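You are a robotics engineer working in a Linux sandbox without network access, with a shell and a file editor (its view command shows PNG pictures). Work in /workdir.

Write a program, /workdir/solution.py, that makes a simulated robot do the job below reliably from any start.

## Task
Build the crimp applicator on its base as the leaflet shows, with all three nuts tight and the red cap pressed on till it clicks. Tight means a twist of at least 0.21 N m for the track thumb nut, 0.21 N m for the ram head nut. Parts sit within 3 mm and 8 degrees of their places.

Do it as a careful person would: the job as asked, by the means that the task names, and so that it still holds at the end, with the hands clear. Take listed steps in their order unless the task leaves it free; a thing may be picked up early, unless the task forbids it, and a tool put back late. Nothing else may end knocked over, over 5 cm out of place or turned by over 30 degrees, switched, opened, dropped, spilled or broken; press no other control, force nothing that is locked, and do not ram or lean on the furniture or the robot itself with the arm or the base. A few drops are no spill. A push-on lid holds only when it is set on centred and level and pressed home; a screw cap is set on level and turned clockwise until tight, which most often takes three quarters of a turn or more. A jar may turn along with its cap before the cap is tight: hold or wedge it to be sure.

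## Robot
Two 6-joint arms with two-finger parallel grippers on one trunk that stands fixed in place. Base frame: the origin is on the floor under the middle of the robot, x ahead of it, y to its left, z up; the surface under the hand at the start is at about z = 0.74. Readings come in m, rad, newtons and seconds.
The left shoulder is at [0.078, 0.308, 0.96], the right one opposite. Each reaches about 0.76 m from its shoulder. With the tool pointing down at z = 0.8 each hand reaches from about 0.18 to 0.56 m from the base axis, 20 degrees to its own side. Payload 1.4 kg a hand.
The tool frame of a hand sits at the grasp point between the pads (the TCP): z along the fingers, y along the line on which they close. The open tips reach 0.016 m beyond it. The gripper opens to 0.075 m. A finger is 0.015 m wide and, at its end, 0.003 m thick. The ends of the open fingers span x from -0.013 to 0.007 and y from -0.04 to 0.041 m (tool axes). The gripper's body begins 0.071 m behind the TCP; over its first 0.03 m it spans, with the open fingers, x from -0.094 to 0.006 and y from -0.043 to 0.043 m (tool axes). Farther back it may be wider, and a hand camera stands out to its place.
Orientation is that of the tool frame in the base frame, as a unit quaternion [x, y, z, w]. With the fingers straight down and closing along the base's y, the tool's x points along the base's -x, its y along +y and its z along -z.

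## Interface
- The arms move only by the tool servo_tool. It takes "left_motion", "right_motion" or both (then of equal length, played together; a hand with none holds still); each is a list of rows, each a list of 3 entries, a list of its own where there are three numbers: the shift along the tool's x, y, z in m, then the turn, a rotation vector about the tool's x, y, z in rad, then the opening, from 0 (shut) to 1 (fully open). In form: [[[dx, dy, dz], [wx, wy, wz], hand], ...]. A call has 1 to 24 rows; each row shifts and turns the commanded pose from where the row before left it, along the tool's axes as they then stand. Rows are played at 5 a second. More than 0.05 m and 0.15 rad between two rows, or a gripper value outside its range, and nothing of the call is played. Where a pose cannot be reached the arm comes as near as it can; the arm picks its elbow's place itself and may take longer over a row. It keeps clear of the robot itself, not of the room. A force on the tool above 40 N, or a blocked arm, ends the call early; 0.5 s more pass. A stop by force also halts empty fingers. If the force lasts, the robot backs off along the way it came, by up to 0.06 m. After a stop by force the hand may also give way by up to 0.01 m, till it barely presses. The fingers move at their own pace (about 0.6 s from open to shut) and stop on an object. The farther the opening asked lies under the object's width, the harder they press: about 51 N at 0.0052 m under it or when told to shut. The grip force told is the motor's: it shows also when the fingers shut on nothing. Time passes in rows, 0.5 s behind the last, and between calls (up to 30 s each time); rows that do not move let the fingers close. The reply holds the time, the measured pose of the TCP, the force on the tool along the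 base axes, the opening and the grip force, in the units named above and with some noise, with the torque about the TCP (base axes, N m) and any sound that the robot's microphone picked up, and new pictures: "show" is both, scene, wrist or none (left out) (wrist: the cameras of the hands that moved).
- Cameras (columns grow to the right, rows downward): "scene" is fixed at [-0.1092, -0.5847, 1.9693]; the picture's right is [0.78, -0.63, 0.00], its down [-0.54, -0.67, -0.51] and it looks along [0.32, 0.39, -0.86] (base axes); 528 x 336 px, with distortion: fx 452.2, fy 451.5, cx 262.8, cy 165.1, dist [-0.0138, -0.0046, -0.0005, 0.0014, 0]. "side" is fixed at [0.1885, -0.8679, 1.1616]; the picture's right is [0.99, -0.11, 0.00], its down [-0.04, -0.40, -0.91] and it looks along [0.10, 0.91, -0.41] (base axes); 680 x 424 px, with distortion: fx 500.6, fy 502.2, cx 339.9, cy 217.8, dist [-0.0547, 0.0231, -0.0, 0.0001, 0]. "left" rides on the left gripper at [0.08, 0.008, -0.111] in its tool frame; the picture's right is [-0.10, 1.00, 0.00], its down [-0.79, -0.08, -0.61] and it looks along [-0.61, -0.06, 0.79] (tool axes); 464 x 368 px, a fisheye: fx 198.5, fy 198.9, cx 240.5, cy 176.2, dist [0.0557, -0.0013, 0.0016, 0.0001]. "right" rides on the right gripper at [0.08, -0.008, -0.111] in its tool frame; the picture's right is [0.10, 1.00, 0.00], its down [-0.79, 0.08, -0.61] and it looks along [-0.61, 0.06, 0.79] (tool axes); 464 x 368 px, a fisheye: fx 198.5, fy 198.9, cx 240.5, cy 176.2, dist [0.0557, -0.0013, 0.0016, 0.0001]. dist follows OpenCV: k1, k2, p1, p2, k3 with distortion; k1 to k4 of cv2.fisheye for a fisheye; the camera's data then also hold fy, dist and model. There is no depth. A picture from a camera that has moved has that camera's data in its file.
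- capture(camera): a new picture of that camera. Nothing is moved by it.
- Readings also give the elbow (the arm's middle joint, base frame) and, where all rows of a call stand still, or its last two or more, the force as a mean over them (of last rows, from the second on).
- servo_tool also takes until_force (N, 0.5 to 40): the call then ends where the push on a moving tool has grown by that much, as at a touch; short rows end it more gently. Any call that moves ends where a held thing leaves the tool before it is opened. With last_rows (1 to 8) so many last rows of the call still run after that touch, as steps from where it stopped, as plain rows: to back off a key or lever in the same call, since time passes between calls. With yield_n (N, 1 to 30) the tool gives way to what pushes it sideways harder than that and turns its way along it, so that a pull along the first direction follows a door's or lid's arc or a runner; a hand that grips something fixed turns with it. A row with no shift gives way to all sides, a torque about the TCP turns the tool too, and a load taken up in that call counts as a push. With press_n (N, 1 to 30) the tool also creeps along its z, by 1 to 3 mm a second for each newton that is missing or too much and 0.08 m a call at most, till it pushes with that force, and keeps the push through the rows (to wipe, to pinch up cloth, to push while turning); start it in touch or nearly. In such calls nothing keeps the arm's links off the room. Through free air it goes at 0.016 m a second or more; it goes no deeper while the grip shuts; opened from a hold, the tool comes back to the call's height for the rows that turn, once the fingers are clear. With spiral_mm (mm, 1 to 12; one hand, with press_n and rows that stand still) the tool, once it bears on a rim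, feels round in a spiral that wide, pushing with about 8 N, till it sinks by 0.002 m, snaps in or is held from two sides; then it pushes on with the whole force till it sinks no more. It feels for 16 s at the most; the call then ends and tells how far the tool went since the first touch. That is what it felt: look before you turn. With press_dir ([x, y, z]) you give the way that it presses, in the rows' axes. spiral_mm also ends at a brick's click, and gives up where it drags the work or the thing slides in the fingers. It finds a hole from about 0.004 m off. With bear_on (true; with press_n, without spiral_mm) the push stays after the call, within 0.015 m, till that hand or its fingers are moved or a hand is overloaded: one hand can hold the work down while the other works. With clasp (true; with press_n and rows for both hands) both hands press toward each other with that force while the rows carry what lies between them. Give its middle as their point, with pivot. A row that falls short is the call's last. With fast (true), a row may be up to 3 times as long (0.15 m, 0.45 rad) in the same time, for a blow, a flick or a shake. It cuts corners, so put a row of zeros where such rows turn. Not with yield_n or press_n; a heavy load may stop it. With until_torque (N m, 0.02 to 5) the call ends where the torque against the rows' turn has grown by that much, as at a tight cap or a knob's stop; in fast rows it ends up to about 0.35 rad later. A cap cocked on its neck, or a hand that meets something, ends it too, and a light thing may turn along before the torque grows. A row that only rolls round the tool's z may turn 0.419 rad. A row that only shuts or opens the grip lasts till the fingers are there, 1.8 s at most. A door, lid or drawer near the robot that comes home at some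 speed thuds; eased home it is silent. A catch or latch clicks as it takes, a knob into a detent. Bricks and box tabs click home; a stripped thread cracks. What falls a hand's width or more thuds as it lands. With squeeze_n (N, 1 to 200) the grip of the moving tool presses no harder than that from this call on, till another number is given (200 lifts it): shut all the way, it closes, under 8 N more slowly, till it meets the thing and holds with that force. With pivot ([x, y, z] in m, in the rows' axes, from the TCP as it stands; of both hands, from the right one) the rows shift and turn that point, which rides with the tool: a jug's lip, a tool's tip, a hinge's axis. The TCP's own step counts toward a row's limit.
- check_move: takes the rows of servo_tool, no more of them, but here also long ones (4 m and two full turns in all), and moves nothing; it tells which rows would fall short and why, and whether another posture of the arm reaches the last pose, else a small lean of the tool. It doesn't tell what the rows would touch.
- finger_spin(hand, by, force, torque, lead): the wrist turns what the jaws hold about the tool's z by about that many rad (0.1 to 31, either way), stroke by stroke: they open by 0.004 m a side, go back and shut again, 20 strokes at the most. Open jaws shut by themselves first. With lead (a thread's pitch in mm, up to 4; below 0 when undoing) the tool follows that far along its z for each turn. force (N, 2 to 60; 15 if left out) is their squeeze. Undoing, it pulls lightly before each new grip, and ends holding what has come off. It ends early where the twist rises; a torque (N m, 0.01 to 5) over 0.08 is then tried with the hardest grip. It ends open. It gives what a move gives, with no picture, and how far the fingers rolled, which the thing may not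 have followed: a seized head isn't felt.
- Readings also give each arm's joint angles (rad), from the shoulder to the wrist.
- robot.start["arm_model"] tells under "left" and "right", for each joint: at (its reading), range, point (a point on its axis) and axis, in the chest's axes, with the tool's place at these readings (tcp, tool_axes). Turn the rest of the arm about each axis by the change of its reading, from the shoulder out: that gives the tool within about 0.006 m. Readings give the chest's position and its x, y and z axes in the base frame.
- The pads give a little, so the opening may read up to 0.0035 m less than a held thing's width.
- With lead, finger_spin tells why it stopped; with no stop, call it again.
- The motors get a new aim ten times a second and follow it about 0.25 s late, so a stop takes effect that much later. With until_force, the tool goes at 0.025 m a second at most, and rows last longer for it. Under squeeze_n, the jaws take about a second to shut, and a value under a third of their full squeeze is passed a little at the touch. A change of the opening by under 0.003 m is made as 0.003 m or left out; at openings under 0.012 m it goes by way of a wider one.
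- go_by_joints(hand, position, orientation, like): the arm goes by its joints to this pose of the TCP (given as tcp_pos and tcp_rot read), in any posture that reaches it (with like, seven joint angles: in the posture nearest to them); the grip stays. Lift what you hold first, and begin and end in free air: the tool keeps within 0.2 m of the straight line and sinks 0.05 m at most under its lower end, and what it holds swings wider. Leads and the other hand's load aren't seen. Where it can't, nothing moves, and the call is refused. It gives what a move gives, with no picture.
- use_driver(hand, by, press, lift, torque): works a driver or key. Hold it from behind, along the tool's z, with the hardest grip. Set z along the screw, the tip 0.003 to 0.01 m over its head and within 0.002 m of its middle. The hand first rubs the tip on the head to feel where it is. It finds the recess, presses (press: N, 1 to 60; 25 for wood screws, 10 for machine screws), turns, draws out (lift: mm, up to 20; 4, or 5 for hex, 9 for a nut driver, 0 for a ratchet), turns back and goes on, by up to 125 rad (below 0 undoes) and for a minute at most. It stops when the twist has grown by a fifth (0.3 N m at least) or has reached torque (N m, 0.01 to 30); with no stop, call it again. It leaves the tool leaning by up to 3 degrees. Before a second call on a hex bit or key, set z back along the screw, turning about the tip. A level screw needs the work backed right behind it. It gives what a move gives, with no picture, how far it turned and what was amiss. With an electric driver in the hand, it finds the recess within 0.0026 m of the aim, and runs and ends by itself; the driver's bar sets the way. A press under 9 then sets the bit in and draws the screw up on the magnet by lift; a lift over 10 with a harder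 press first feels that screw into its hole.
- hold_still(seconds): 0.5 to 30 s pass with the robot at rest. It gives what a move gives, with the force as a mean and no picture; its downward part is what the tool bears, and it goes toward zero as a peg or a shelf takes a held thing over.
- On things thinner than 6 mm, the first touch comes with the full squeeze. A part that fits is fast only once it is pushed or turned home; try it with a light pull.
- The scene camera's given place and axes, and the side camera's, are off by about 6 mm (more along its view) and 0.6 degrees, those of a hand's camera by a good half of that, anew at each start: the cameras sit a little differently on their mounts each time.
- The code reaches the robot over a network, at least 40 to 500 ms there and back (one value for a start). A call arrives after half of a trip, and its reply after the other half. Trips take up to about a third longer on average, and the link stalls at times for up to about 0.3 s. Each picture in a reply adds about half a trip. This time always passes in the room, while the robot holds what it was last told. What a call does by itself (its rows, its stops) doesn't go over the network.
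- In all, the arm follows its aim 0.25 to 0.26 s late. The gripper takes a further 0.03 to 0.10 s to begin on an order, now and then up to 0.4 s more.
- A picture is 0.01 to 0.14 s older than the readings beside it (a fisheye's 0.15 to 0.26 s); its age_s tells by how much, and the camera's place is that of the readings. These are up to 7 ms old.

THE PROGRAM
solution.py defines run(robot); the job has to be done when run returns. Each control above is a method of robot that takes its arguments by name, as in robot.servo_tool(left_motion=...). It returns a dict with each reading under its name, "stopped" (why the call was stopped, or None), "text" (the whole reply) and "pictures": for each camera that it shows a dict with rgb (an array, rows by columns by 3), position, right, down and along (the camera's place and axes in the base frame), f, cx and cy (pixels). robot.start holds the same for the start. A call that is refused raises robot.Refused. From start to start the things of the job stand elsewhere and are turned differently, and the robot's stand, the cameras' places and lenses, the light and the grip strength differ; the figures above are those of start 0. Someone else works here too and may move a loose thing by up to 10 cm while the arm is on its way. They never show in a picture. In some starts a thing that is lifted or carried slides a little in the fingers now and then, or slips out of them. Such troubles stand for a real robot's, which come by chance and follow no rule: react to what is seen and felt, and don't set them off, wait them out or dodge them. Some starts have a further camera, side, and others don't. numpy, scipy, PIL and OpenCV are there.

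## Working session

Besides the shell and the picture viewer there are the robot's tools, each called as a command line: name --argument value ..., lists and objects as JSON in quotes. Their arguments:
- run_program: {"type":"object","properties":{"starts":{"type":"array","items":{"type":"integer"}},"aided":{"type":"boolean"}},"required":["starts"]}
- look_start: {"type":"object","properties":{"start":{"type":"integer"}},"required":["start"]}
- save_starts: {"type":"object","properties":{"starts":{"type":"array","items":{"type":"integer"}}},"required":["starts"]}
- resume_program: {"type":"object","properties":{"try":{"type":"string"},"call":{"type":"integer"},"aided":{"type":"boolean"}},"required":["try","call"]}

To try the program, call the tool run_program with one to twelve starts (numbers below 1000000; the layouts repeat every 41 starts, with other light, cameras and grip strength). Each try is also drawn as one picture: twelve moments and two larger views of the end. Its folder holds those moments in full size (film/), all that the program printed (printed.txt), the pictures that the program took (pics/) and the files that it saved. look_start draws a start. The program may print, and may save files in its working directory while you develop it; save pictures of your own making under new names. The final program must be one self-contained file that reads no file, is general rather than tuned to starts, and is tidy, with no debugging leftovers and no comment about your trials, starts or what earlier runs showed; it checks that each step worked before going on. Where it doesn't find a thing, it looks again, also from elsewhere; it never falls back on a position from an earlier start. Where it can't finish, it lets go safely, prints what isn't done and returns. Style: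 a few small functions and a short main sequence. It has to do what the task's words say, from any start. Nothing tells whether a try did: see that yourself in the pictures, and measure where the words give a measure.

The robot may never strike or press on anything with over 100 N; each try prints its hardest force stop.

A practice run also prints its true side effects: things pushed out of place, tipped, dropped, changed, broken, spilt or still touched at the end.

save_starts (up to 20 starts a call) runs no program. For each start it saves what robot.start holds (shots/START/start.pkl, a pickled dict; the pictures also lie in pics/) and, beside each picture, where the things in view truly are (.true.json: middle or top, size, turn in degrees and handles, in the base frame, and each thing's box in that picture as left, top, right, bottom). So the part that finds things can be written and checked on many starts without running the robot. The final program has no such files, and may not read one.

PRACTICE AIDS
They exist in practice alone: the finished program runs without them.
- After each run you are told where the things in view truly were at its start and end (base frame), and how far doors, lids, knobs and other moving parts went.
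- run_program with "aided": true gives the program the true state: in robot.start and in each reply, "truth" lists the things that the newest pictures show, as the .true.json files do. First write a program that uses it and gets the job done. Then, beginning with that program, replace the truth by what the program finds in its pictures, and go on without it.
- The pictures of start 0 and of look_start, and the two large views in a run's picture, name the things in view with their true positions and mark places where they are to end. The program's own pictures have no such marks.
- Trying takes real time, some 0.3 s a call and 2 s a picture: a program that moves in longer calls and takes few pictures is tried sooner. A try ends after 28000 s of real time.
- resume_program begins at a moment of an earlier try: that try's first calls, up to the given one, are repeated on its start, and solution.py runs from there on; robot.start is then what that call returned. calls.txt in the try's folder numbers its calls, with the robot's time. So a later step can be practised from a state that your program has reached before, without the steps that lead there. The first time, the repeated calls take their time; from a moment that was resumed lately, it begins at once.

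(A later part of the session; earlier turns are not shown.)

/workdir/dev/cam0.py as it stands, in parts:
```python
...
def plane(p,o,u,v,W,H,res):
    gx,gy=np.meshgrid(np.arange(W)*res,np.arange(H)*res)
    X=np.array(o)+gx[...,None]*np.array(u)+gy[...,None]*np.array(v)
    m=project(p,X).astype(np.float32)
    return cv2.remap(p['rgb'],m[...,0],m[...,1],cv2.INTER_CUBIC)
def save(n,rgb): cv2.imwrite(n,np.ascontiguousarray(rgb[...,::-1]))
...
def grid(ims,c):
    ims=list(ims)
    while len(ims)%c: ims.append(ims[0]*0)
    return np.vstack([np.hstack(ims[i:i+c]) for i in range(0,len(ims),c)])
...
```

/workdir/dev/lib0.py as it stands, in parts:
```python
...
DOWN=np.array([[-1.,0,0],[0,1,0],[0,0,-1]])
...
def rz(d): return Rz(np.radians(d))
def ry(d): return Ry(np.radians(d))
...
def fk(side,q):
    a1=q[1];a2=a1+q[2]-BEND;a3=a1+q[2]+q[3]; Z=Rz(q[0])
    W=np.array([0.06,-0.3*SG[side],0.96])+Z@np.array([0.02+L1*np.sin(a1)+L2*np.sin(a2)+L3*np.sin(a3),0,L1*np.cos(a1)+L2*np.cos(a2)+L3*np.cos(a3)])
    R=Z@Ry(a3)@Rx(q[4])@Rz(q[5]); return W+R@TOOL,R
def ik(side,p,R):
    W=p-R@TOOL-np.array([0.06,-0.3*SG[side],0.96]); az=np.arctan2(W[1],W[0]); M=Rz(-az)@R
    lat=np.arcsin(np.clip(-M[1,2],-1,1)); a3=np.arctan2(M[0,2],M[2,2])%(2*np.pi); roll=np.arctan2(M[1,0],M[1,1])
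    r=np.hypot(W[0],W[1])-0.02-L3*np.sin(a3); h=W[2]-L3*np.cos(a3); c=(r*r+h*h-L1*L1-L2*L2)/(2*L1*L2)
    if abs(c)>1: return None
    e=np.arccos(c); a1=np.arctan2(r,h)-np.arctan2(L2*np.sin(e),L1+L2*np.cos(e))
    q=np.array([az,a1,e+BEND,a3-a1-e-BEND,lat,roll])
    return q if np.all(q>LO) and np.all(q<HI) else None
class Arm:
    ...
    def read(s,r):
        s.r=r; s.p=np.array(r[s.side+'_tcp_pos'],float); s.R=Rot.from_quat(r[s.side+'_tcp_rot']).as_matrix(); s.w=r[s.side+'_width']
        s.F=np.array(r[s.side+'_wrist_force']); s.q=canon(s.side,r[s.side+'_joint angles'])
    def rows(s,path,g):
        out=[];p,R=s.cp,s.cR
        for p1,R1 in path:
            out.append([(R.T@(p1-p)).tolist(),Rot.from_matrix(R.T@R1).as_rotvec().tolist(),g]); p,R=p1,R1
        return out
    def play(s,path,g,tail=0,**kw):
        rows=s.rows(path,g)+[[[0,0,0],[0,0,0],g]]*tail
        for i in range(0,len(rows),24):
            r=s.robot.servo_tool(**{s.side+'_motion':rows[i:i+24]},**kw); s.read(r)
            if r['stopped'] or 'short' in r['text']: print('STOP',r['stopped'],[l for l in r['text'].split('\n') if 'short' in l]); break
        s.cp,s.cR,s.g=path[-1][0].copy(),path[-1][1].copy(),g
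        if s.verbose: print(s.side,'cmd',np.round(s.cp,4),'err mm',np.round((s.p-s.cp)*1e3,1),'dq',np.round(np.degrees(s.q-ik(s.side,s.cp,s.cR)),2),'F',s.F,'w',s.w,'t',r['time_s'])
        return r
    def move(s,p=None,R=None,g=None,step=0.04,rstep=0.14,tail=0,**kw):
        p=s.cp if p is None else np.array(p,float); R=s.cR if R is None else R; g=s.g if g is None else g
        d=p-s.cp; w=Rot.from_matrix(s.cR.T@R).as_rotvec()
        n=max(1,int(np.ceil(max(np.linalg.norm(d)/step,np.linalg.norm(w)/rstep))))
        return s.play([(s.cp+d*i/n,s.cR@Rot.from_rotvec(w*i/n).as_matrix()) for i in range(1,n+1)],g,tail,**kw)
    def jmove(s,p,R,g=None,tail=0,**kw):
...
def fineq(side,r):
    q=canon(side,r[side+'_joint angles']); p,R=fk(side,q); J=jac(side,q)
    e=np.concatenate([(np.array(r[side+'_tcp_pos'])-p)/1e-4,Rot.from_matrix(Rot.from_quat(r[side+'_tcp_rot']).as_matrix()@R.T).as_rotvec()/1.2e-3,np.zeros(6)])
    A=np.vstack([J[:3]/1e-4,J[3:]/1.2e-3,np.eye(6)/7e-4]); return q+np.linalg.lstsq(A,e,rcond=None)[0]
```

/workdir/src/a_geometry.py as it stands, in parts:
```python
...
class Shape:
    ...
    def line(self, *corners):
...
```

View /workdir/v/b.png

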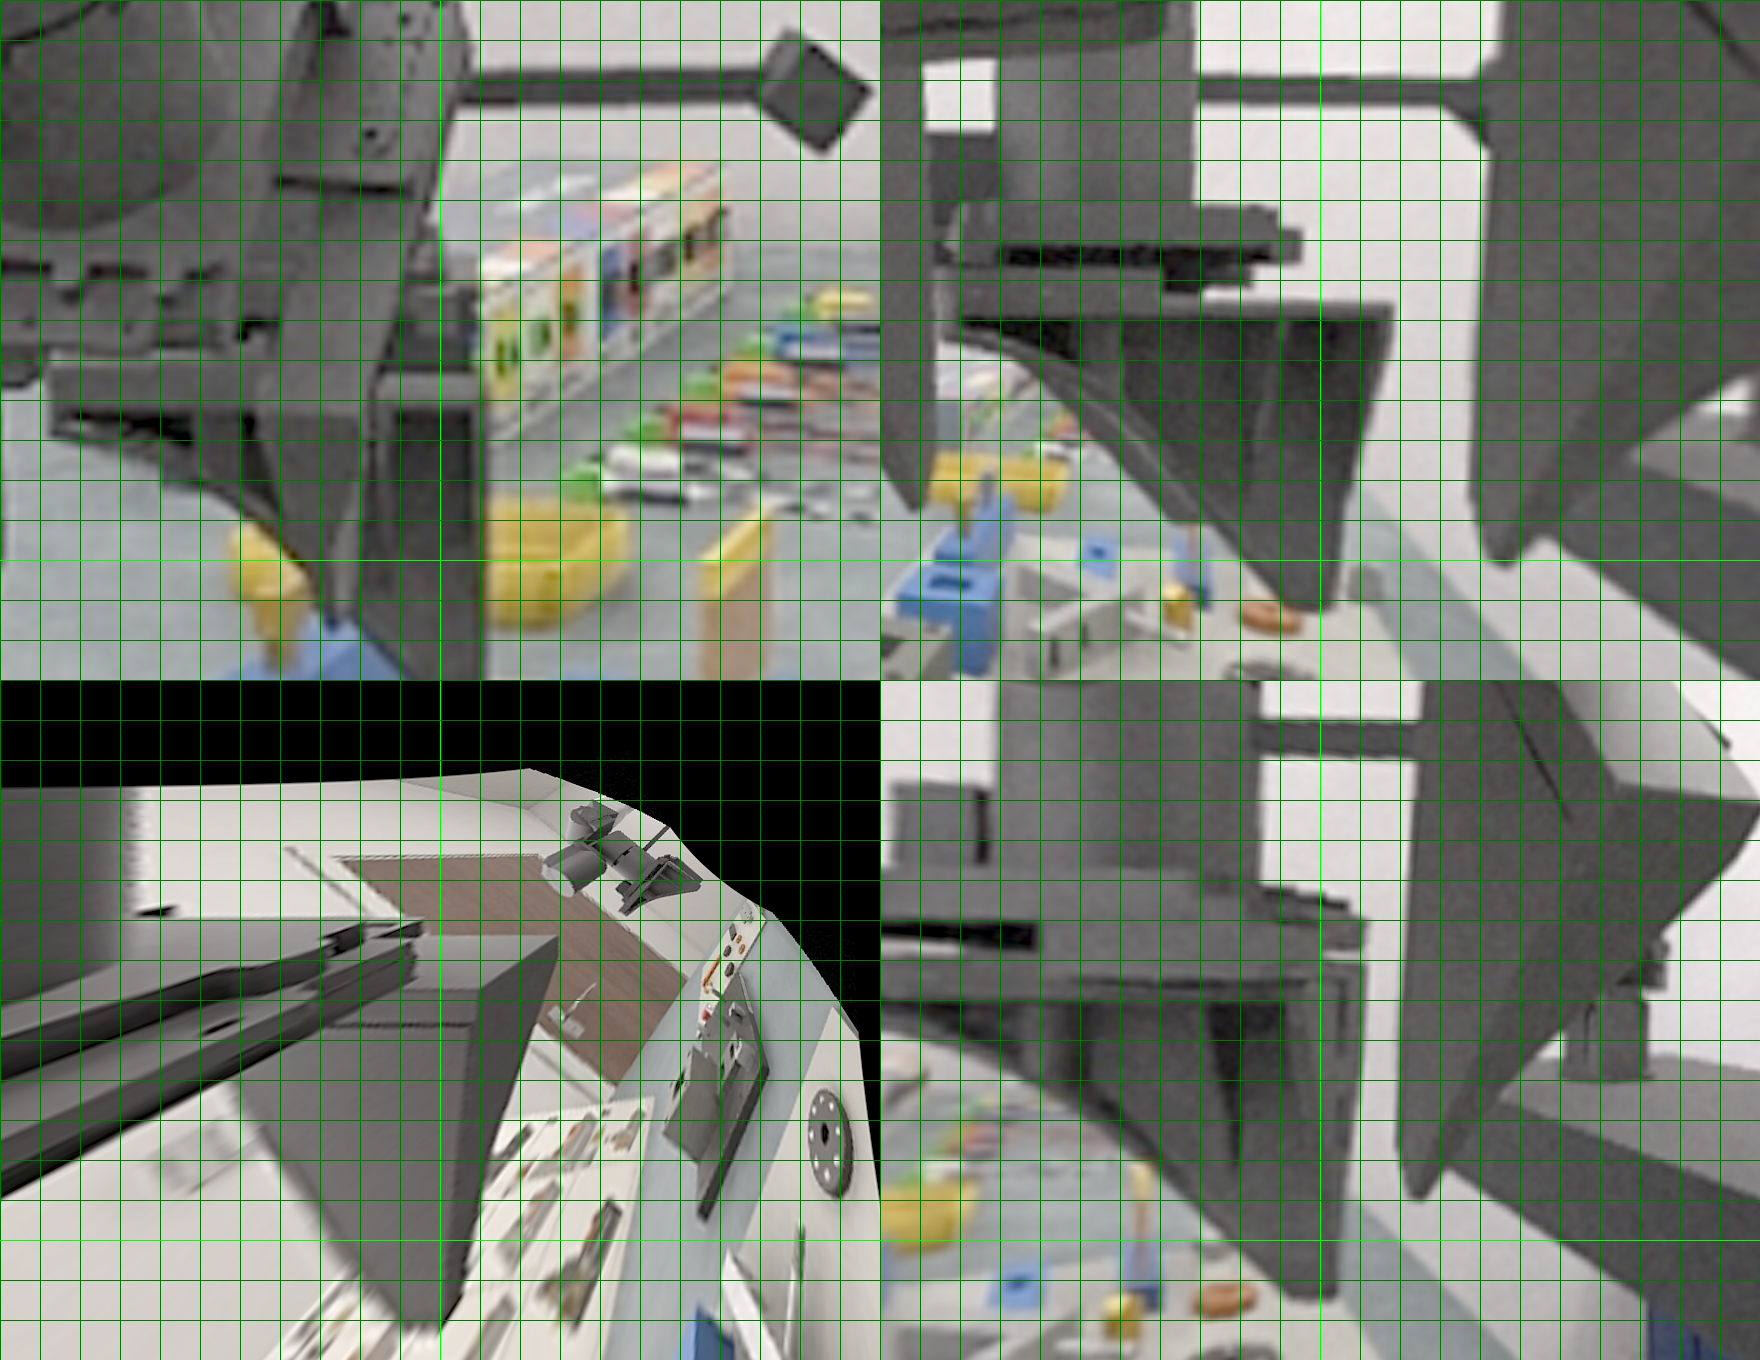

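```bash
cd /workdir; python dev/fing.py
```

```text
0.0749
0.05
0.0248
0.0101
0.0749
0.05
0.0248
0.0101
[[ 0.09709 -0.78699 -0.60927  0.08039]
 [ 0.99527  0.07678  0.05942 -0.00775]
 [ 0.00002 -0.61216  0.79073 -0.11143]
 [ 0.       0.       0.       1.     ]] [[-0.09786 -0.78694 -0.60922  0.08066]
 [ 0.9952  -0.07743 -0.05984  0.00775]
 [-0.00009 -0.61216  0.79074 -0.11016]
 [ 0.       0.       0.       1.     ]] [[0.00109 0.00067 0.00086 0.0004 ]
 [0.00011 0.00112 0.00118 0.00035]
 [0.00121 0.00086 0.00067 0.00029]
 [0.      0.      0.      0.     ]]
0.2533288439634606 0.3248387266283906 0.0 xf0=5.66(0.35) xf1=7.06(0.34) g1=4.26(0.05) t0=3.05(0.04) t1=7.57(0.05) z1=-12.02(0.17) t2=23.67(0.05) z2=-52.68(0.17) t3=24.17(0.06) xb0=-2.92(0.37) xb1=-42.87(0.37) zr=-63.38(0.15) g0=-0.58(0.03)
[ 0.    0.41 -0.81 -2.27 -0.19 -0.09] [2.79 2.18 3.78 4.56 3.37 2.44] [[ 3.49 -0.13 -4.39 -9.15  0.65 -1.61]
 [-6.31 -5.11  7.17  0.04  0.91  1.05]] [0.35 0.08 0.17 0.46 1.15 0.6  0.34 0.06 0.17 0.41 1.08 0.55 0.41 0.53 0.26 2.11 2.82 3.36]
```

View /workdir/v/b.png

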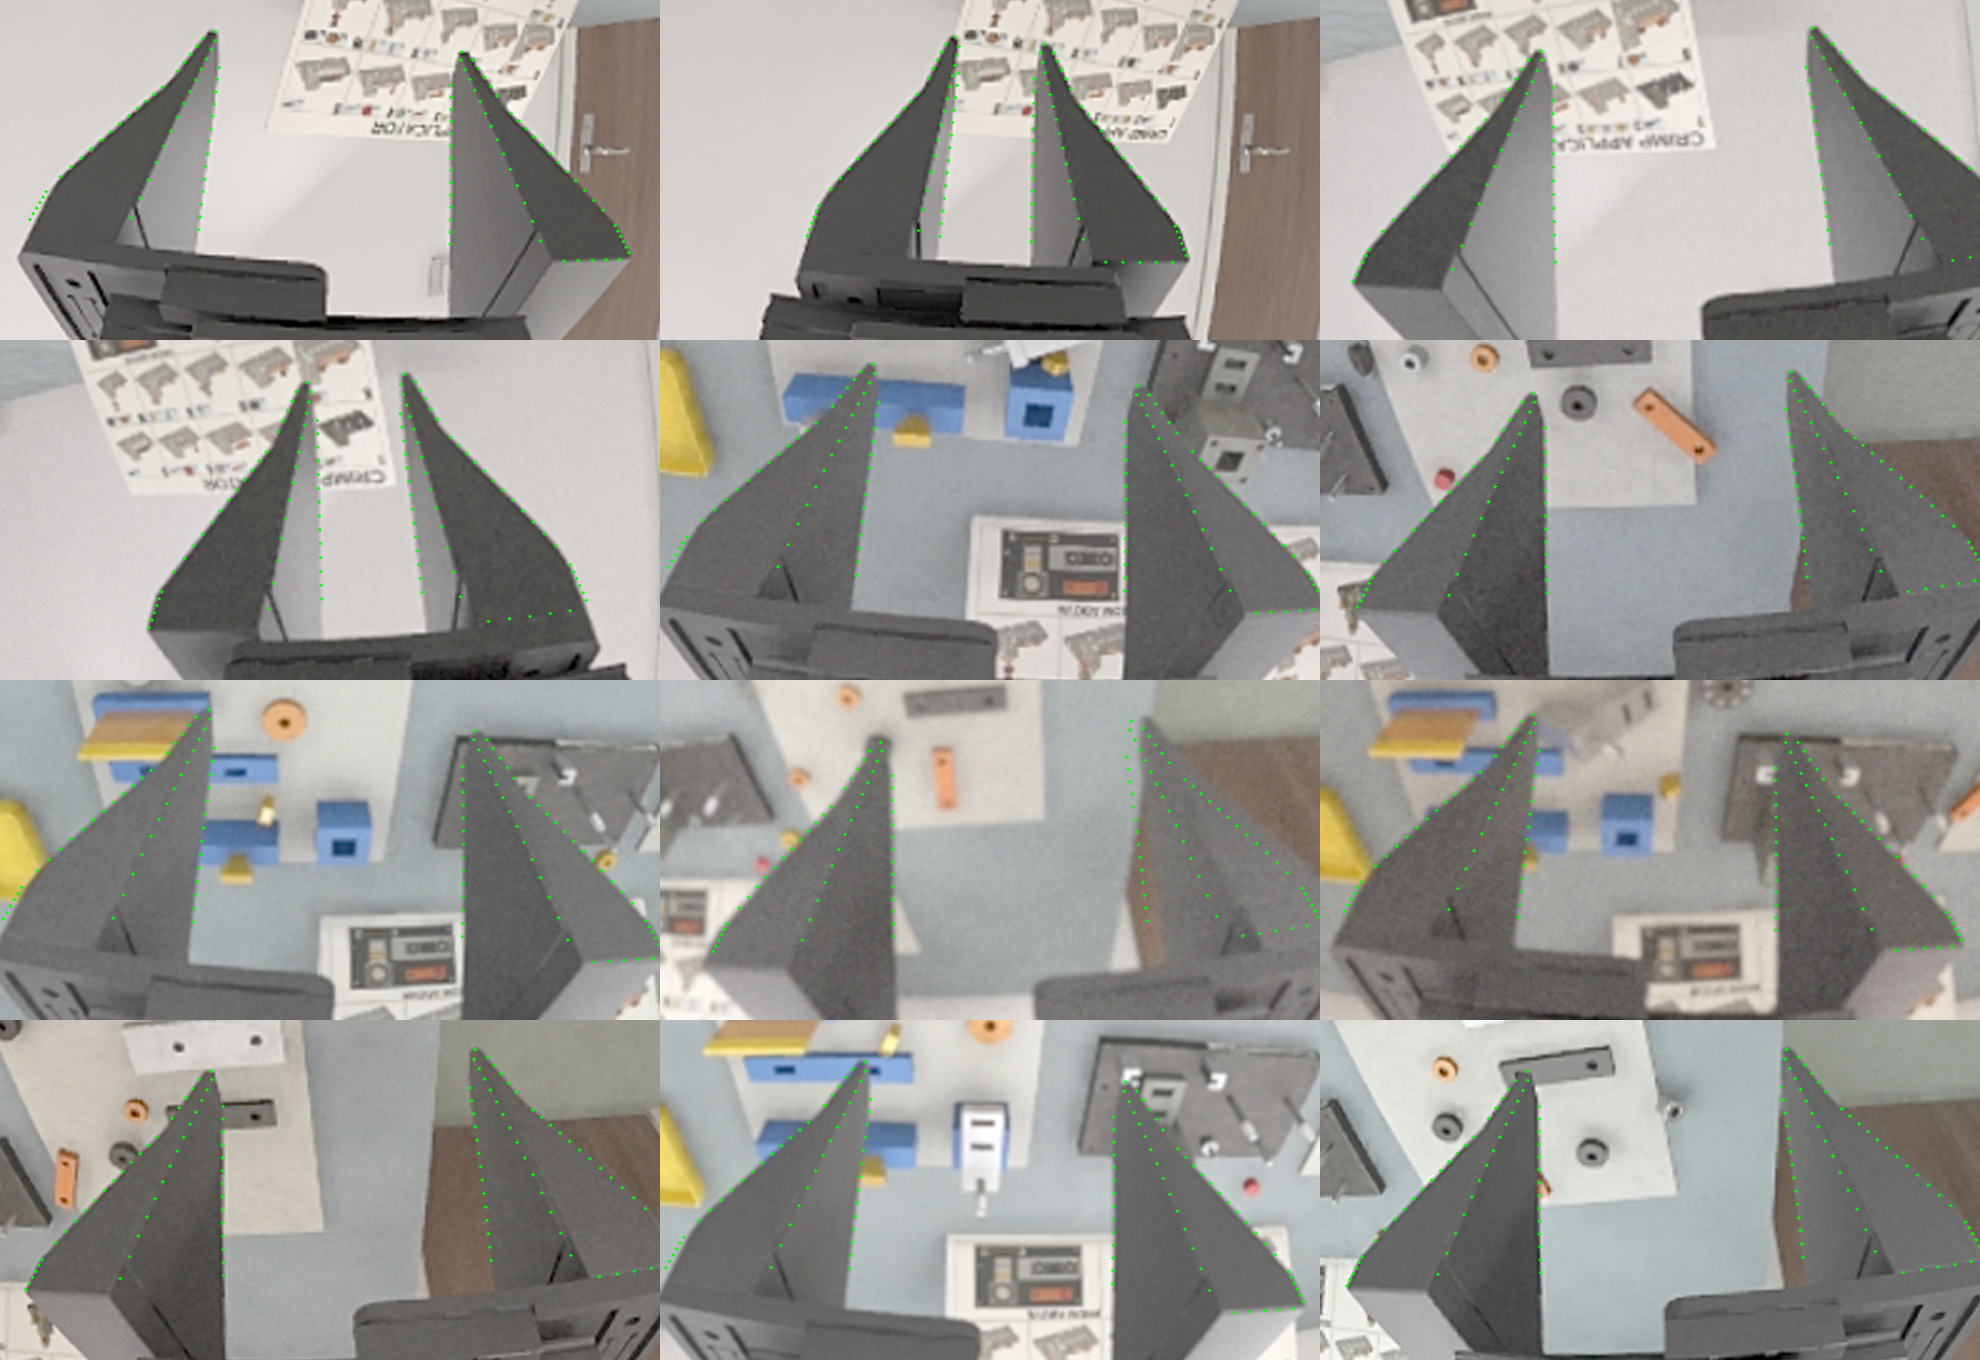

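```bash
cd /workdir
python - <<'E'
import pickle,sys,numpy as np
sys.path[:0]=['dev','src']
from cam0 import *
st=pickle.load(open('shots/0/start.pkl','rb'))
print(st['arm_model']['right'])
p=st['pictures']['scene']; s=st['pictures']['side']
ims=[]
for z in (0.88,0.90):
  for c in (p,s):
    im=plane(c,[-0.15,0.6,z],[1,0,0],[0,-1,0],450,1200,0.001); im=(255*(im/255)**0.6).astype(np.uint8)
    for k in range(0,1200,50): cv2.line(im,(0,k),(450,k),(0,140,0)); cv2.line(im,(k,0),(k,1200),(0,140,0))
    ims.append(im)
save('v/b.png',grid(ims,4))
E
```

```text
{'at': [0.26023, 0.20228, 0.0, 1.63136, 1.30655, 1.56294, 0.26075], 'range': [[-2.58309, 3.01942], [-1.53589, 2.05949], [0.0, 0.0], [0.03491, 3.05433], [-1.53589, 1.53589], [0.03491, 3.10669], [-2.05949, 2.05949]], 'point': [[0.06, -0.3, -0.0409], [0.0793, -0.2948, 0.0], [0.0793, -0.2948, 0.0], [0.1306, -0.2812, 0.2586], [0.3742, -0.2163, 0.2529], [0.4125, -0.2061, 0.1789], [0.3743, -0.216, 0.1436]], 'axis': [[0.0, 0.0, 1.0], [-0.2573, 0.9663, 0.0], [0.0, 0.0, 0.0], [-0.2573, 0.9663, 0.0], [-0.2573, 0.9663, 0.0], [-0.9663, -0.2573, -0.0013], [-0.0007, 0.0079, -1.0]], 'slides': [False, False, False, False, False, False, False], 'tcp': [0.3302, -0.215, 0.0126], 'tool_axes': [[-1.0, 0.0005, 0.0008], [0.0005, 1.0, 0.0079], [-0.0007, 0.0079, -1.0]]}
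```

View /workdir/v/b.png

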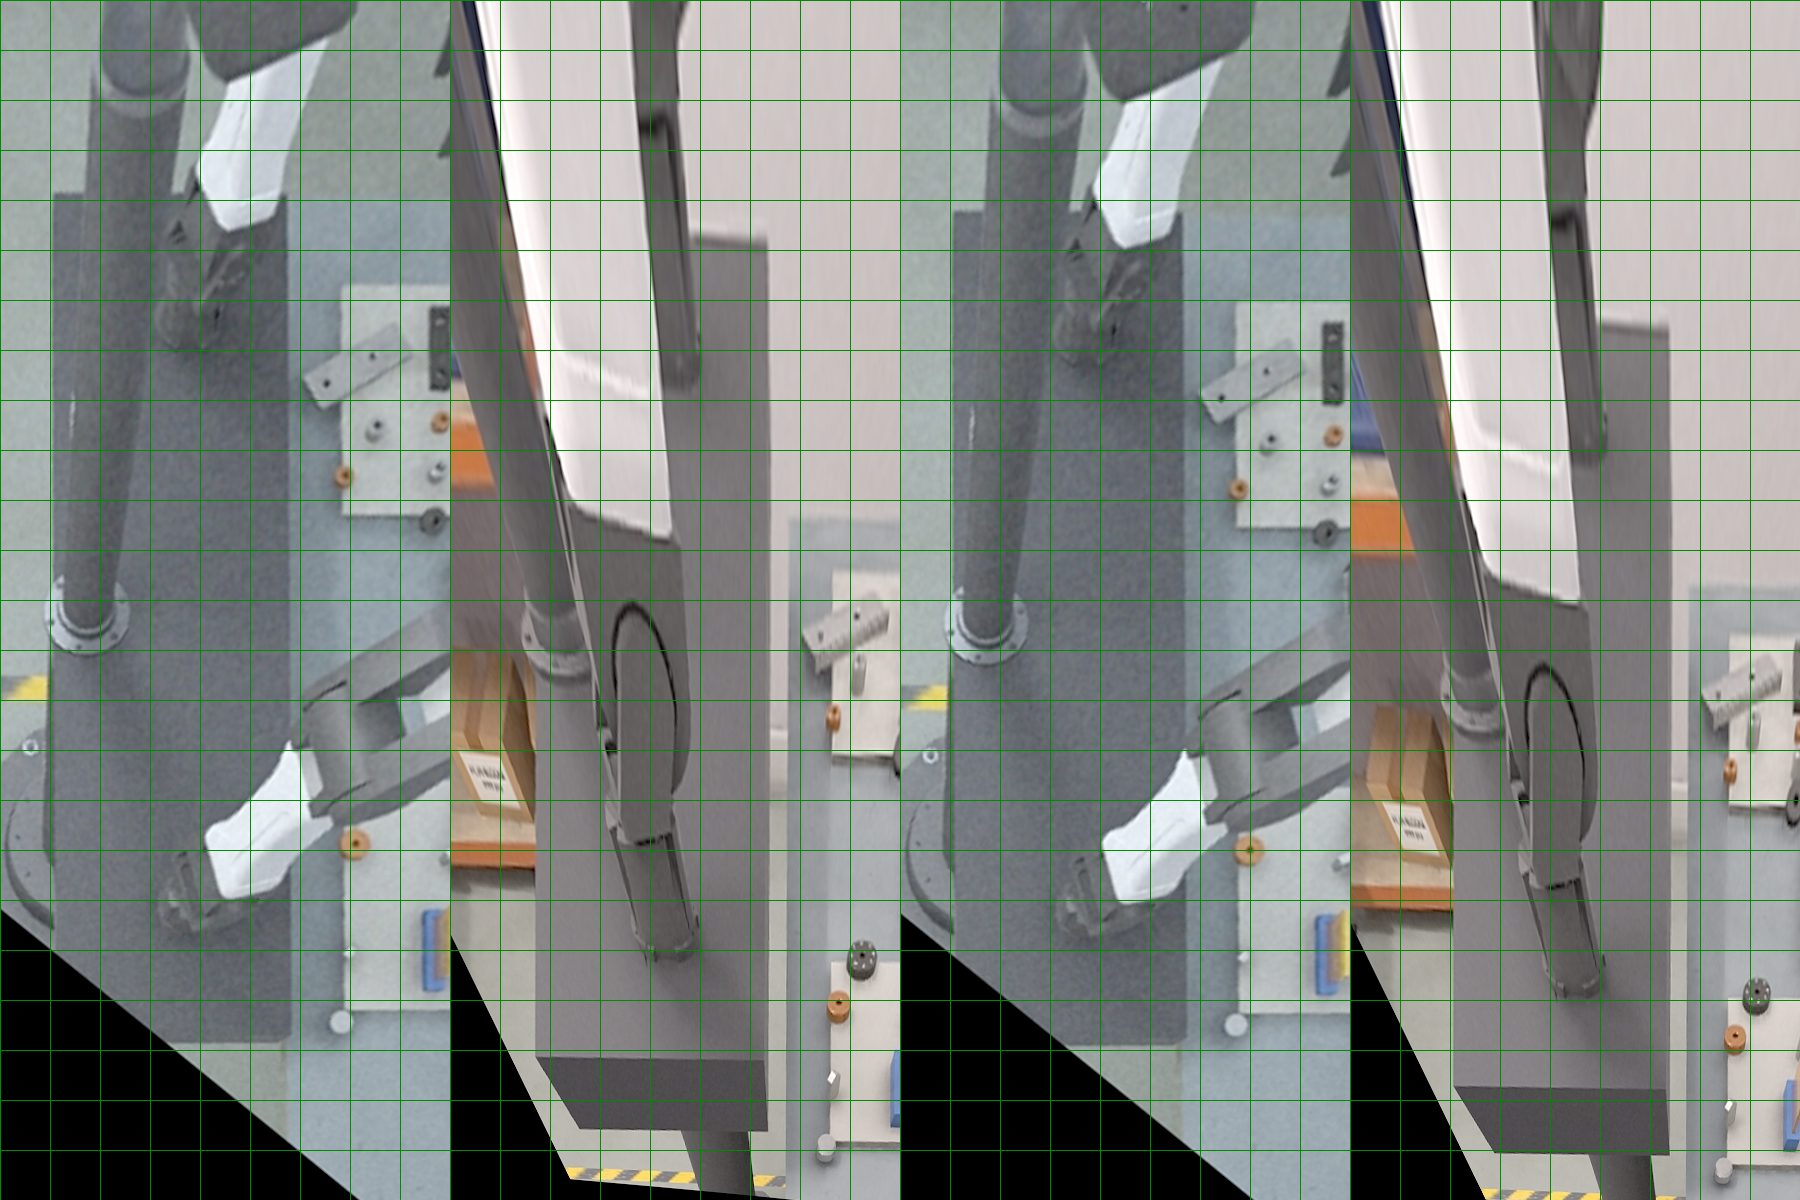

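```bash
cd /workdir; cat > solution.py <<'E'
import sys,os
sys.path.insert(0,'/workdir/dev')
from lib0 import *
np.set_printoptions(precision=2,suppress=True,linewidth=200)
D=np.radians([0.3,0.9,0.6,0.45,0.45,0.45])
def run(robot):
    log=[]
    for side,p,R in (('right',[0.45,-0.08,0.82],rz(25)@ry(-25)@DOWN),('right',[0.42,0.0,0.83],rz(-70)@DOWN),('left',[0.43,0.08,0.82],rz(-30)@ry(-15)@DOWN)):
        a=Arm(robot,side) if side=='left' or not log else a; a.verbose=False; p=np.array(p)
        a.jmove(p+[0,0,0.05],R,g=0.5,tail=2)
        qg=ik(side,p,R); q0=ik(side,p+[0,0,0.01],R); way=np.sign(qg-q0); way[way==0]=1; lag=way*D
        print(side,'way',way,'dq',np.degrees(qg-q0))
        def err(tag):
            q=fineq(side,a.r); e=(fk(side,q)[0]-p)*1e3; print(tag,'e mm',e,'dq',np.degrees(q-qg),'lag',np.degrees(ik(side,a.cp,a.cR)-q),a.r['time_s']); return q
        for k in range(4):
            qb=q0-way*(D+np.radians(0.25))
            path=[fk(side,qb)]*3+[fk(side,q0+(qg-q0)*t+lag) for t in (0,0.33,0.66,1)]
            a.move(*fk(side,qb)); a.play(path,0.5,tail=2); q=err('approach'); lag=lag+qg-q
        a.move(tail=8); err('wait')
        rng=np.random.default_rng(1); up=np.where(way>0,lag,lag+2*D); dn=up-2*D
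        for trial in range(3):
            p=p+rng.normal(0,0.001,3); qg=ik(side,p,R)
            for k in range(4):
                need=qg-q; w=np.sign(need)*(np.abs(need)>np.radians([.015,.015,.02,.04,.04,.08])); mid=(up+dn)/2
                qc=np.where(w>0,qg+up,np.where(w<0,qg+dn,q+mid))
                a.play([fk(side,q+mid)]+[fk(side,qc)],0.5,tail=2); q1=err('nudge%d'%trial)
                l=qc-q1; up=np.where(w>0,l,up); dn=np.where(w<0,l,dn); q=q1
        if side=='right' and R[0,0]>-0.5: a.jmove([0.33,-0.25,0.95],DOWN)
        log.append(0)
    a.jmove([0.33,0.25,0.95],DOWN)
    for tilt in (0,20,40):
      for yaw in (0,45,90,-90):
        for z in (0.765,0.85):
          ok=None
          for x in np.arange(0.36,0.15,-0.02):
            R=rz(yaw)@ry(-tilt)@DOWN; p=np.array([x,0.25,z])
            if ik('left',p,R) is None: ok=('ik',x); break
            r=robot.check_move(left_motion=a.rows([(p,R)],0.5))
            if 'short' in r['text']: ok=(round(x,2),r['text'][:150]); break
          print(tilt,yaw,z,ok)
E
```

```text
(no output)
```

run_program --starts '[33]' --aided true

```text
start 33: the program ran to its end; ended at 183 s after 253 calls; force stops 0; side effects: none; picture: runs/011_start33/film.png
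truly, at the start (base frame, m): applicator base middle [0.535, 0.02, 0.778], turned -90.0 degrees; track spacer middle [0.341, 0.25, 0.752], turned -158.0 degrees; drag washer middle [0.445, 0.26, 0.752], turned -90.0 degrees; track spacer middle [0.553, 0.15, 0.75], turned 6.0 degrees; drag washer middle [0.547, 0.437, 0.749], turned -33.0 degrees; feed track middle [0.342, 0.343, 0.752], turned 124.0 degrees; strip guide middle [0.46, 0.355, 0.752], turned -90.0 degrees; pivot bush middle [0.664, 0.095, 0.746], turned 163.0 degrees; feed lever middle [0.597, 0.322, 0.753], turned -119.0 degrees; applicator ram middle [0.469, -0.189, 0.761], turned -166.0 degrees; wire anvil middle [0.455, -0.249, 0.761], turned -136.0 degrees; wire crimper middle [0.577, -0.265, 0.779], turned -90.0 degrees; insulation anvil middle [0.471, -0.332, 0.761], turned 102.0 degrees; insulation crimper middle [0.577, -0.335, 0.779], turned -90.0 degrees; wire dial middle [0.346, -0.173, 0.752], turned -139.0 degrees; insulation dial middle [0.366, -0.26, 0.753], turned 133.0 degrees
truly, at the end (base frame, m): applicator base middle [0.535, 0.02, 0.778], turned -90.0 degrees; track spacer middle [0.341, 0.25, 0.752], turned -158.0 degrees; drag washer middle [0.445, 0.26, 0.752], turned -90.0 degrees; track spacer middle [0.553, 0.15, 0.75], turned 6.0 degrees; drag washer middle [0.547, 0.437, 0.749], turned -33.0 degrees; feed track middle [0.342, 0.343, 0.752], turned 124.0 degrees; strip guide middle [0.46, 0.355, 0.752], turned -90.0 degrees; pivot bush middle [0.664, 0.095, 0.746], turned 163.0 degrees; feed lever middle [0.597, 0.322, 0.753], turned -119.0 degrees; applicator ram middle [0.469, -0.189, 0.761], turned -166.0 degrees; wire anvil middle [0.455, -0.249, 0.761],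 turned -136.0 degrees; wire crimper middle [0.577, -0.265, 0.779], turned -90.0 degrees; insulation anvil middle [0.471, -0.332, 0.761], turned 102.0 degrees; insulation crimper middle [0.577, -0.335, 0.779], turned -90.0 degrees; wire dial middle [0.346, -0.173, 0.752], turned -139.0 degrees; insulation dial middle [0.366, -0.26, 0.753], turned 133.0 degrees
t64(0.3), "left hand would fall short: row 1 (row 1: the arm would meet the robot's body; short by 0.006 m and 0.017 rad; no clear posture reaches the last pose ")
20 0 0.85 (np.float64(0.24), "left hand would fall short: row 1 (row 1: the arm would meet the robot's body; short by 0.02 m and 0.052 rad; no clear posture reaches the last pose f")
20 45 0.765 (np.float64(0.26), "left hand would fall short: row 1 (row 1: the arm would meet the robot's body; short by 0.018 m and 0.07 rad; no clear posture reaches the last pose f")
20 45 0.85 (np.float64(0.18), "left hand would fall short: row 1 (row 1: the arm would meet the robot's body; short by 0.007 m and 0.035 rad; no clear posture reaches the last pose ")
20 90 0.765 (np.float64(0.2), "left hand would fall short: row 1 (row 1: the arm would meet the robot's body; short by 0.016 m and 0.122 rad; no clear posture reaches the last pose ")
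20 90 0.85 ('ik', np.float64(0.17999999999999983))
20 -90 0.765 (np.float64(0.2), "left hand would fall short: row 1 (row 1: the arm would meet the robot's body; short by 0.017 m and 0.122 rad; no clear posture reaches the last pose ")
20 -90 0.85 (np.float64(0.18), "left hand would fall short: row 1 (row 1: the arm would meet the robot's body; short by 0.011 m and 0.105 rad; no clear posture reaches the last pose ")
40 0 0.765 (np.float64(0.32), "left hand would fall short: row 1 (row 1: the arm would meet the robot's body; short by 0.005 m and 0.017 rad; no clear posture reaches the last pose ")
40 0 0.85 (np.float64(0.24), "left hand would fall short: row 1 (row 1: the arm would meet the robot's body; short by 0.039 m and 0.209 rad; no clear posture reaches the last pose ")
40 45 0.765 (np.float64(0.28), "left hand would fall short: row 1 (row 1: the arm would meet the robot's body; short by 0.042 m and 0.244 rad; no clear posture reaches the last pose ")
40 45 0.85 (np.float64(0.18), "left hand would fall short: row 1 (row 1: the arm would meet the robot's body; short by 0.01 m and 0.052 rad; no clear posture reaches the last pose f")
40 90 0.765 ('ik', np.float64(0.36))
40 90 0.85 ('ik', np.float64(0.36))
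40 -90 0.765 (np.float64(0.2), "left hand would fall short: row 1 (row 1: the arm would meet the robot's body; short by 0.02 m and 0.14 rad; no clear posture reaches the last pose fr")
40 -90 0.85 (np.float64(0.18), "left hand would fall short: row 1 (row 1: the arm would meet the robot's body; short by 0.011 m and 0.105 rad; no clear posture reaches the last pose ")
```

```bash
cd /workdir; cut -c1-150 runs/011_start33/printed.txt | head -62
```

```text
right way [ 1.  1.  1. -1.  1.  1.] dq [ 0.    1.03  0.88 -1.91  0.    0.  ]
approach e mm [-1.5  -0.11 -2.19] dq [ 0.06  0.13  0.28 -0.18  0.01  0.27] lag [ 0.24  0.77  0.32 -0.27  0.44  0.18] 6.0
approach e mm [-0.98 -0.5  -0.37] dq [ 0.07 -0.06  0.15  0.07  0.19  0.09] lag [ 0.17  0.83  0.17 -0.34  0.25  0.09] 9.8
approach e mm [-0.26 -0.23 -0.71] dq [-0.02  0.14 -0.09  0.14 -0.02  0.01] lag [ 0.19  0.69  0.26 -0.49  0.28  0.08] 13.4
approach e mm [0.31 0.72 0.29] dq [ 0.05  0.02 -0.09 -0.03 -0.01  0.1 ] lag [ 0.14  0.67  0.35 -0.46  0.28 -0.02] 17.3
wait e mm [0.11 0.69 0.08] dq [ 0.06  0.04 -0.08 -0.01  0.01  0.1 ] lag [ 0.13  0.65  0.34 -0.48  0.27 -0.02] 19.9
nudge0 e mm [-0.14  0.06  0.47] dq [-0.02 -0.06 -0.02  0.09 -0.15 -0.23] lag [ 0.16  0.73 -0.83  0.35 -0.05 -0.21] 21.5
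nudge0 e mm [ 0.12 -0.7  -0.8 ] dq [-0.04  0.08  0.05 -0.08  0.04 -0.28] lag [ 0.21  0.65  0.29 -0.38  0.24  0.25] 23.1
nudge0 e mm [0.93 1.8  2.9 ] dq [ 0.05 -0.05 -0.65  0.6  -0.23  0.03] lag [ 0.15 -1.09 -0.19 -0.24  0.08  0.23] 24.7
nudge0 e mm [ 1.31 -1.69 -0.6 ] dq [-0.24  0.08  0.05 -0.2  -0.   -0.27] lag [-0.21  0.57  0.25 -0.18  0.24 -0.05] 26.4
nudge1 e mm [ 0.83 -0.11  0.55] dq [-0.02 -0.04 -0.02 -0.1   0.16  0.13] lag [ 0.17 -1.04  0.27 -0.14  0.08  0.09] 28.0
nudge1 e mm [-1.37 -0.16 -1.12] dq [ 0.    0.06  0.11  0.09 -0.35 -0.64] lag [ 0.17  0.51  0.16 -0.23 -0.27 -0.29] 29.6
nudge1 e mm [0.6  0.11 0.25] dq [-0.04 -0.05  0.08 -0.23 -0.09 -0.17] lag [ 0.02 -0.99 -0.26  0.04  0.17  0.26] 31.2
nudge1 e mm [-0.03  0.88 -0.46] dq [ 0.01  0.02  0.12 -0.3  -0.21  0.13] lag [ 0.16  0.48 -0.38  0.07  0.38  0.13] 32.8
nudge2 e mm [ 0.5  -0.06  0.26] dq [-0.08  0.03 -0.12  0.06 -0.09  0.03] lag [ 0.23 -1.03 -0.27  0.01  0.47 -0.07] 34.5
nudge2 e mm [0.32 0.08 1.08] dq [ 0.04 -0.1  -0.09  0.12  0.15  0.04] lag [ 0.19 -0.92  0.24 -0.08  0.33 -0.09] 36.1
nudge2 e mm [ 1.05 -1.11 -0.04] dq [-0.22 -0.    0.04 -0.15 -0.07  0.02] lag [ 0.01  0.48  0.2   0.08 -0.2  -0.05] 37.7
nudge2 e mm [-0.2   0.01  0.41] dq [ 0.06 -0.04 -0.06  0.15  0.14  0.05] lag [ 0.14 -0.18 -0.21 -0.15  0.19 -0.11] 39.3
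right way [ 1.  1.  1. -1.  1.  1.] dq [ 0.    0.66  1.16 -1.83  0.    0.  ]
approach e mm [-1.43  0.09 -2.36] dq [ 0.18  0.09  0.35 -0.25  0.19  0.09] lag [ 0.12  0.81  0.25 -0.2   0.26  0.36] 46.9
approach e mm [ 0.59  0.17 -0.83] dq [ 0.05  0.26 -0.3   0.18  0.18  0.41] lag [ 0.07  0.55  0.55 -0.37  0.08 -0.05] 50.5
approach e mm [-0.56  0.4   0.14] dq [-0.02 -0.02  0.06 -0.02 -0.28 -0.09] lag [ 0.09  0.58  0.49 -0.35  0.36  0.04] 54.1
approach e mm [0.65 0.05 0.63] dq [ 0.02  0.09 -0.35  0.27  0.17  0.05] lag [ 0.07  0.48  0.84 -0.62  0.19 -0.  ] 57.7
wait e mm [ 0.23 -0.11  0.19] dq [ 0.04  0.09 -0.23  0.22  0.17  0.04] lag [ 0.06  0.49  0.72 -0.58  0.19  0.  ] 60.3
nudge0 e mm [-1.04  1.2  -0.34] dq [ 0.03 -0.1   0.34 -0.41 -0.42 -0.36] lag [ 0.04  0.58 -0.08 -0.21 -0.28 -0.1 ] 61.9
nudge0 e mm [ 1.59 -2.21  0.38] dq [-0.38  0.14 -0.33  0.35 -0.1  -0.27] lag [-0.15  0.44 -0.03 -0.07  0.3   0.27] 63.5
nudge0 e mm [-0.03 -1.21 -0.05] dq [-0.16 -0.03  0.07  0.07 -0.1  -0.26] lag [ 0.2  -1.29  0.77 -0.28  0.4   0.53] 65.2
nudge0 e mm [ 0.48 -0.81 -2.16] dq [ 0.01  0.1   0.28 -0.32  0.31  0.42] lag [ 0.19  0.34 -0.31  0.05  0.09  0.11] 66.8
nudge1 e mm [-0.12  1.15  1.8 ] dq [ 0.11 -0.16 -0.13 -0.02 -0.01 -0.63] lag [ 0.09 -1.14 -0.18 -0.05 -0.28 -0.27] 68.4
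nudge1 e mm [-1.83 -2.92 -1.99] dq [-0.19 -0.07  0.59  0.08 -0.06  0.06] lag [ 0.04  0.42  0.18 -0.1  -0.04  0.05] 70.2
nudge1 e mm [-0.69 -0.25  0.33] dq [ 0.04 -0.04 -0.01  0.21  0.03  0.08] lag [ 0.05  0.46 -0.17 -0.17  0.06 -0.12] 71.8
nudge1 e mm [1.41 1.27 0.82] dq [ 0.04 -0.04 -0.11 -0.29  0.02  0.05] lag [ 0.    0.5   0.1   0.12 -0.09 -0.09] 73.5
nudge2 e mm [-1.58 -1.57 -0.52] dq [-0.05 -0.05  0.19  0.31 -0.01 -0.01] lag [ 0.1  -0.26 -0.01 -0.37 -0.09 -0.14] 75.1
nudge2 e mm [-1.58 -0.6  -0.71] dq [ 0.05 -0.05  0.23  0.11  0.    0.  ] lag [ 0.05  0.55 -0.41  0.02 -0.12 -0.13] 76.8
nudge2 e mm [ 0.27  0.5  -0.43] dq [ 0.02  0.01  0.09 -0.25 -0.02 -0.02] lag [-0.02  0.53 -0.49  0.27 -0.09 -0.09] 78.4
nudge2 e mm [2.57 1.5  2.48] dq [-0.07 -0.02 -0.5  -0.05 -0.12 -0.03] lag [ 0.05 -0.27  0.   -0.32 -0.01 -0.11] 80.0
left way [ 1.  1.  1. -1.  1.  1.] dq [ 0.    0.9   0.96 -1.86  0.    0.  ]
approach e mm [-1.33  1.21 -2.43] dq [0.13 0.32 0.02 0.2  0.31 0.32] lag [ 0.17  0.58  0.58 -0.65  0.14  0.13] 90.0
approach e mm [ 0.36  0.31 -0.26] dq [ 0.05 -0.12  0.29 -0.38 -0.03  0.02] lag [ 0.12  0.7   0.29 -0.27  0.18  0.11] 93.6
approach e mm [-0.28  0.48 -0.75] dq [-0.03 -0.11  0.39 -0.38 -0.22 -0.2 ] lag [ 0.15  0.82 -0.11  0.12  0.4   0.31] 97.3
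approach e mm [-0.38 -0.59  0.34] dq [ 0.01  0.3  -0.64  0.74  0.3   0.13] lag [ 0.14  0.52  0.53 -0.63  0.1   0.18] 100.9
wait e mm [-0.36 -0.51  0.09] dq [ 0.02  0.35 -0.66  0.75  0.29  0.13] lag [ 0.13  0.47  0.55 -0.63  0.1   0.17] 103.5
nudge0 e mm [0.25 1.33 1.5 ] dq [ 0.01 -0.49  0.49 -0.31 -0.42 -0.02] lag [ 0.13 -0.79  0.04 -0.31 -0.38 -0.24] 105.2
nudge0 e mm [ 0.8  -1.12  2.13] dq [-0.17 -0.14 -0.27  0.17 -0.27 -0.08] lag [ 0.02  0.66 -0.4   0.1   0.37 -0.21] 106.8
nudge0 e mm [ 0.72 -0.98  1.07] dq [-0.   -0.01 -0.23  0.08  0.17  0.03] lag [ 0.13  0.67  0.27 -0.39  0.2   0.15] 108.4
nudge0 e mm [ 1.73 -0.9   1.44] dq [-0.09 -0.01 -0.32 -0.   -0.36 -0.33] lag [-0.07 -0.07  0.59 -0.39 -0.02  0.06] 110.0
nudge1 e mm [-0.91  0.41 -1.97] dq [-0.09  0.01  0.47 -0.44 -0.27 -0.31] lag [ 0.22 -0.81  0.12  0.06  0.47  0.46] 111.6
nudge1 e mm [ 0.1  -0.17 -0.07] dq [-0.02  0.1  -0.15  0.12 -0.03  0.01] lag [ 0.24 -0.15 -0.25 -0.01  0.49  0.45] 113.2
nudge1 e mm [0.29 0.17 0.1 ] dq [ 0.03  0.07 -0.15  0.13 -0.05 -0.09] lag [ 0.21 -0.88  0.27 -0.08  0.25 -0.04] 114.8
nudge1 e mm [-1.03 -1.98  0.54] dq [-0.31 -0.01 -0.11  0.13  0.04  0.27] lag [-0.15 -0.86  0.38 -0.21  0.45  0.18] 116.5
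nudge2 e mm [ 0.22 -0.99 -0.1 ] dq [-0.05  0.2  -0.31  0.17  0.02 -0.43] lag [ 0.26 -1.06  0.69 -0.38  0.23 -0.29] 118.1
nudge2 e mm [-0.53  0.48 -1.12] dq [ 0.1   0.06  0.18 -0.12  0.23  0.06] lag [ 0.15 -1.11  0.52 -0.26  0.    0.12] 119.8
nudge2 e mm [ 2.07 -3.08  3.7 ] dq [-0.16 -0.28 -0.37 -0.1   0.15  0.03] lag [ 0.01 -0.83  0.12  0.08 -0.18 -0.06] 121.4
nudge2 e mm [-0.96  0.83 -0.55] dq [ 0.02 -0.03  0.18  0.06 -0.02  0.04] lag [ 0.13  0.7   0.34  0.02 -0.16 -0.09] 123.0
0 0 0.765 (np.float64(0.18), "left hand would fall short: row 1 (row 1: the arm would meet the robot's body; short by 0.02 m and 0.0 rad; no clear pos
0 0 0.85 (np.float64(0.2), "left hand would fall short: row 1 (row 1: the arm would meet the robot's body; short by 0.018 m and 0.0 rad; no clear post
0 45 0.765 (np.float64(0.18), "left hand would fall short: row 1 (row 1: the arm would meet the robot's body; short by 0.025 m and 0.087 rad; no clear
0 45 0.85 (np.float64(0.18), "left hand would fall short: row 1 (row 1: the arm would meet the robot's body; short by 0.006 m and 0.035 rad; no clear 
0 90 0.765 (np.float64(0.2), "left hand would fall short: row 1 (row 1: the arm would meet the robot's body; short by 0.015 m and 0.105 rad; no clear 
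0 90 0.85 (np.float64(0.18), "left hand would fall short: row 1 (row 1: the arm would meet the robot's body; short by 0.011 m and 0.087 rad; no clear 
0 -90 0.765 (np.float64(0.2), "left hand would fall short: row 1 (row 1: the arm would meet the robot's body; short by 0.015 m and 0.105 rad; no clear
0 -90 0.85 (np.float64(0.18), "left hand would fall short: row 1 (row 1: the arm would meet the robot's body; short by 0.011 m and 0.087 rad; no clear
```

```bash
cd /workdir; cat > solution.py <<'E'
import sys,os
sys.path.insert(0,'/workdir/dev')
from lib0 import *
np.set_printoptions(precision=2,suppress=True,linewidth=200)
D=np.radians([0.2,0.8,0.4,0.3,0.3,0.25])
def run(robot):
    f=open('out.txt','w'); pr=lambda *a:print(*a,file=f,flush=True)
    side='right'; a=Arm(robot,side); a.verbose=False; p=np.array([0.45,-0.08,0.82]); R=rz(25)@ry(-25)@DOWN
    a.jmove(p+[0,0,0.05],R,g=0.5,tail=2)
    def gj(q):
        P,RR=fk(side,q); r=robot.go_by_joints(hand=side,position=P.tolist(),orientation=Rot.from_matrix(RR).as_quat().tolist(),like=[q[0],q[1],0,q[2],q[3],q[4]+np.pi/2,q[5]]); a.read(r); a.cp,a.cR=P,RR; return r
    def err(tag):
        q=fineq(side,a.r); e=(fk(side,q)[0]-p)*1e3; pr(tag,'e',e,'dq',np.degrees(q-qg),'lag',np.degrees(ik(side,a.cp,a.cR)-q),a.r['time_s']); return q
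    qg=ik(side,p,R); q0=ik(side,p+[0,0,0.01],R); way=np.array([1,1,1,-1,1,1.]); lag=way*D; qb=q0-way*(D+np.radians(0.4))
    for k in range(4):
        a.move(*fk(side,qb),tail=2); a.play([fk(side,q0+(qg-q0)*t+lag) for t in (0,0.33,0.66,1)],0.5,tail=2); err('same servo')
    for k in range(4):
        gj(qb); r=gj(qg+lag); err('same joints')
    pr(r['text'])
    for k in range(10):
        gj(qg+lag+way*np.radians(0.04)*(k+1)); err('creep joints')
    for k in range(10):
        gj(qg-lag-way*np.radians(0.06)*(k-6)); err('back joints')
    q=fineq(side,a.r); rng=np.random.default_rng(1); up=D.copy(); dn=-D
    for trial in range(4):
        p=p+rng.normal(0,0.001,3); qg=ik(side,p,R)
        for k in range(4):
            need=qg-q; w=np.sign(need)*(np.abs(need)>np.radians([.015,.015,.02,.04,.04,.08])); mid=(up+dn)/2
            qc=np.where(w>0,qg+up,np.where(w<0,qg+dn,q+mid))
            gj(qc); q1=err('nudge%d'%trial)
            l=qc-q1; up=np.where(w>0,l,up); dn=np.where(w<0,l,dn); q=q1
    for k in range(5):
        a.read(robot.hold_still(seconds=0.5 if k<3 else 5)); err('still')
E
```

```text
(no output)
```

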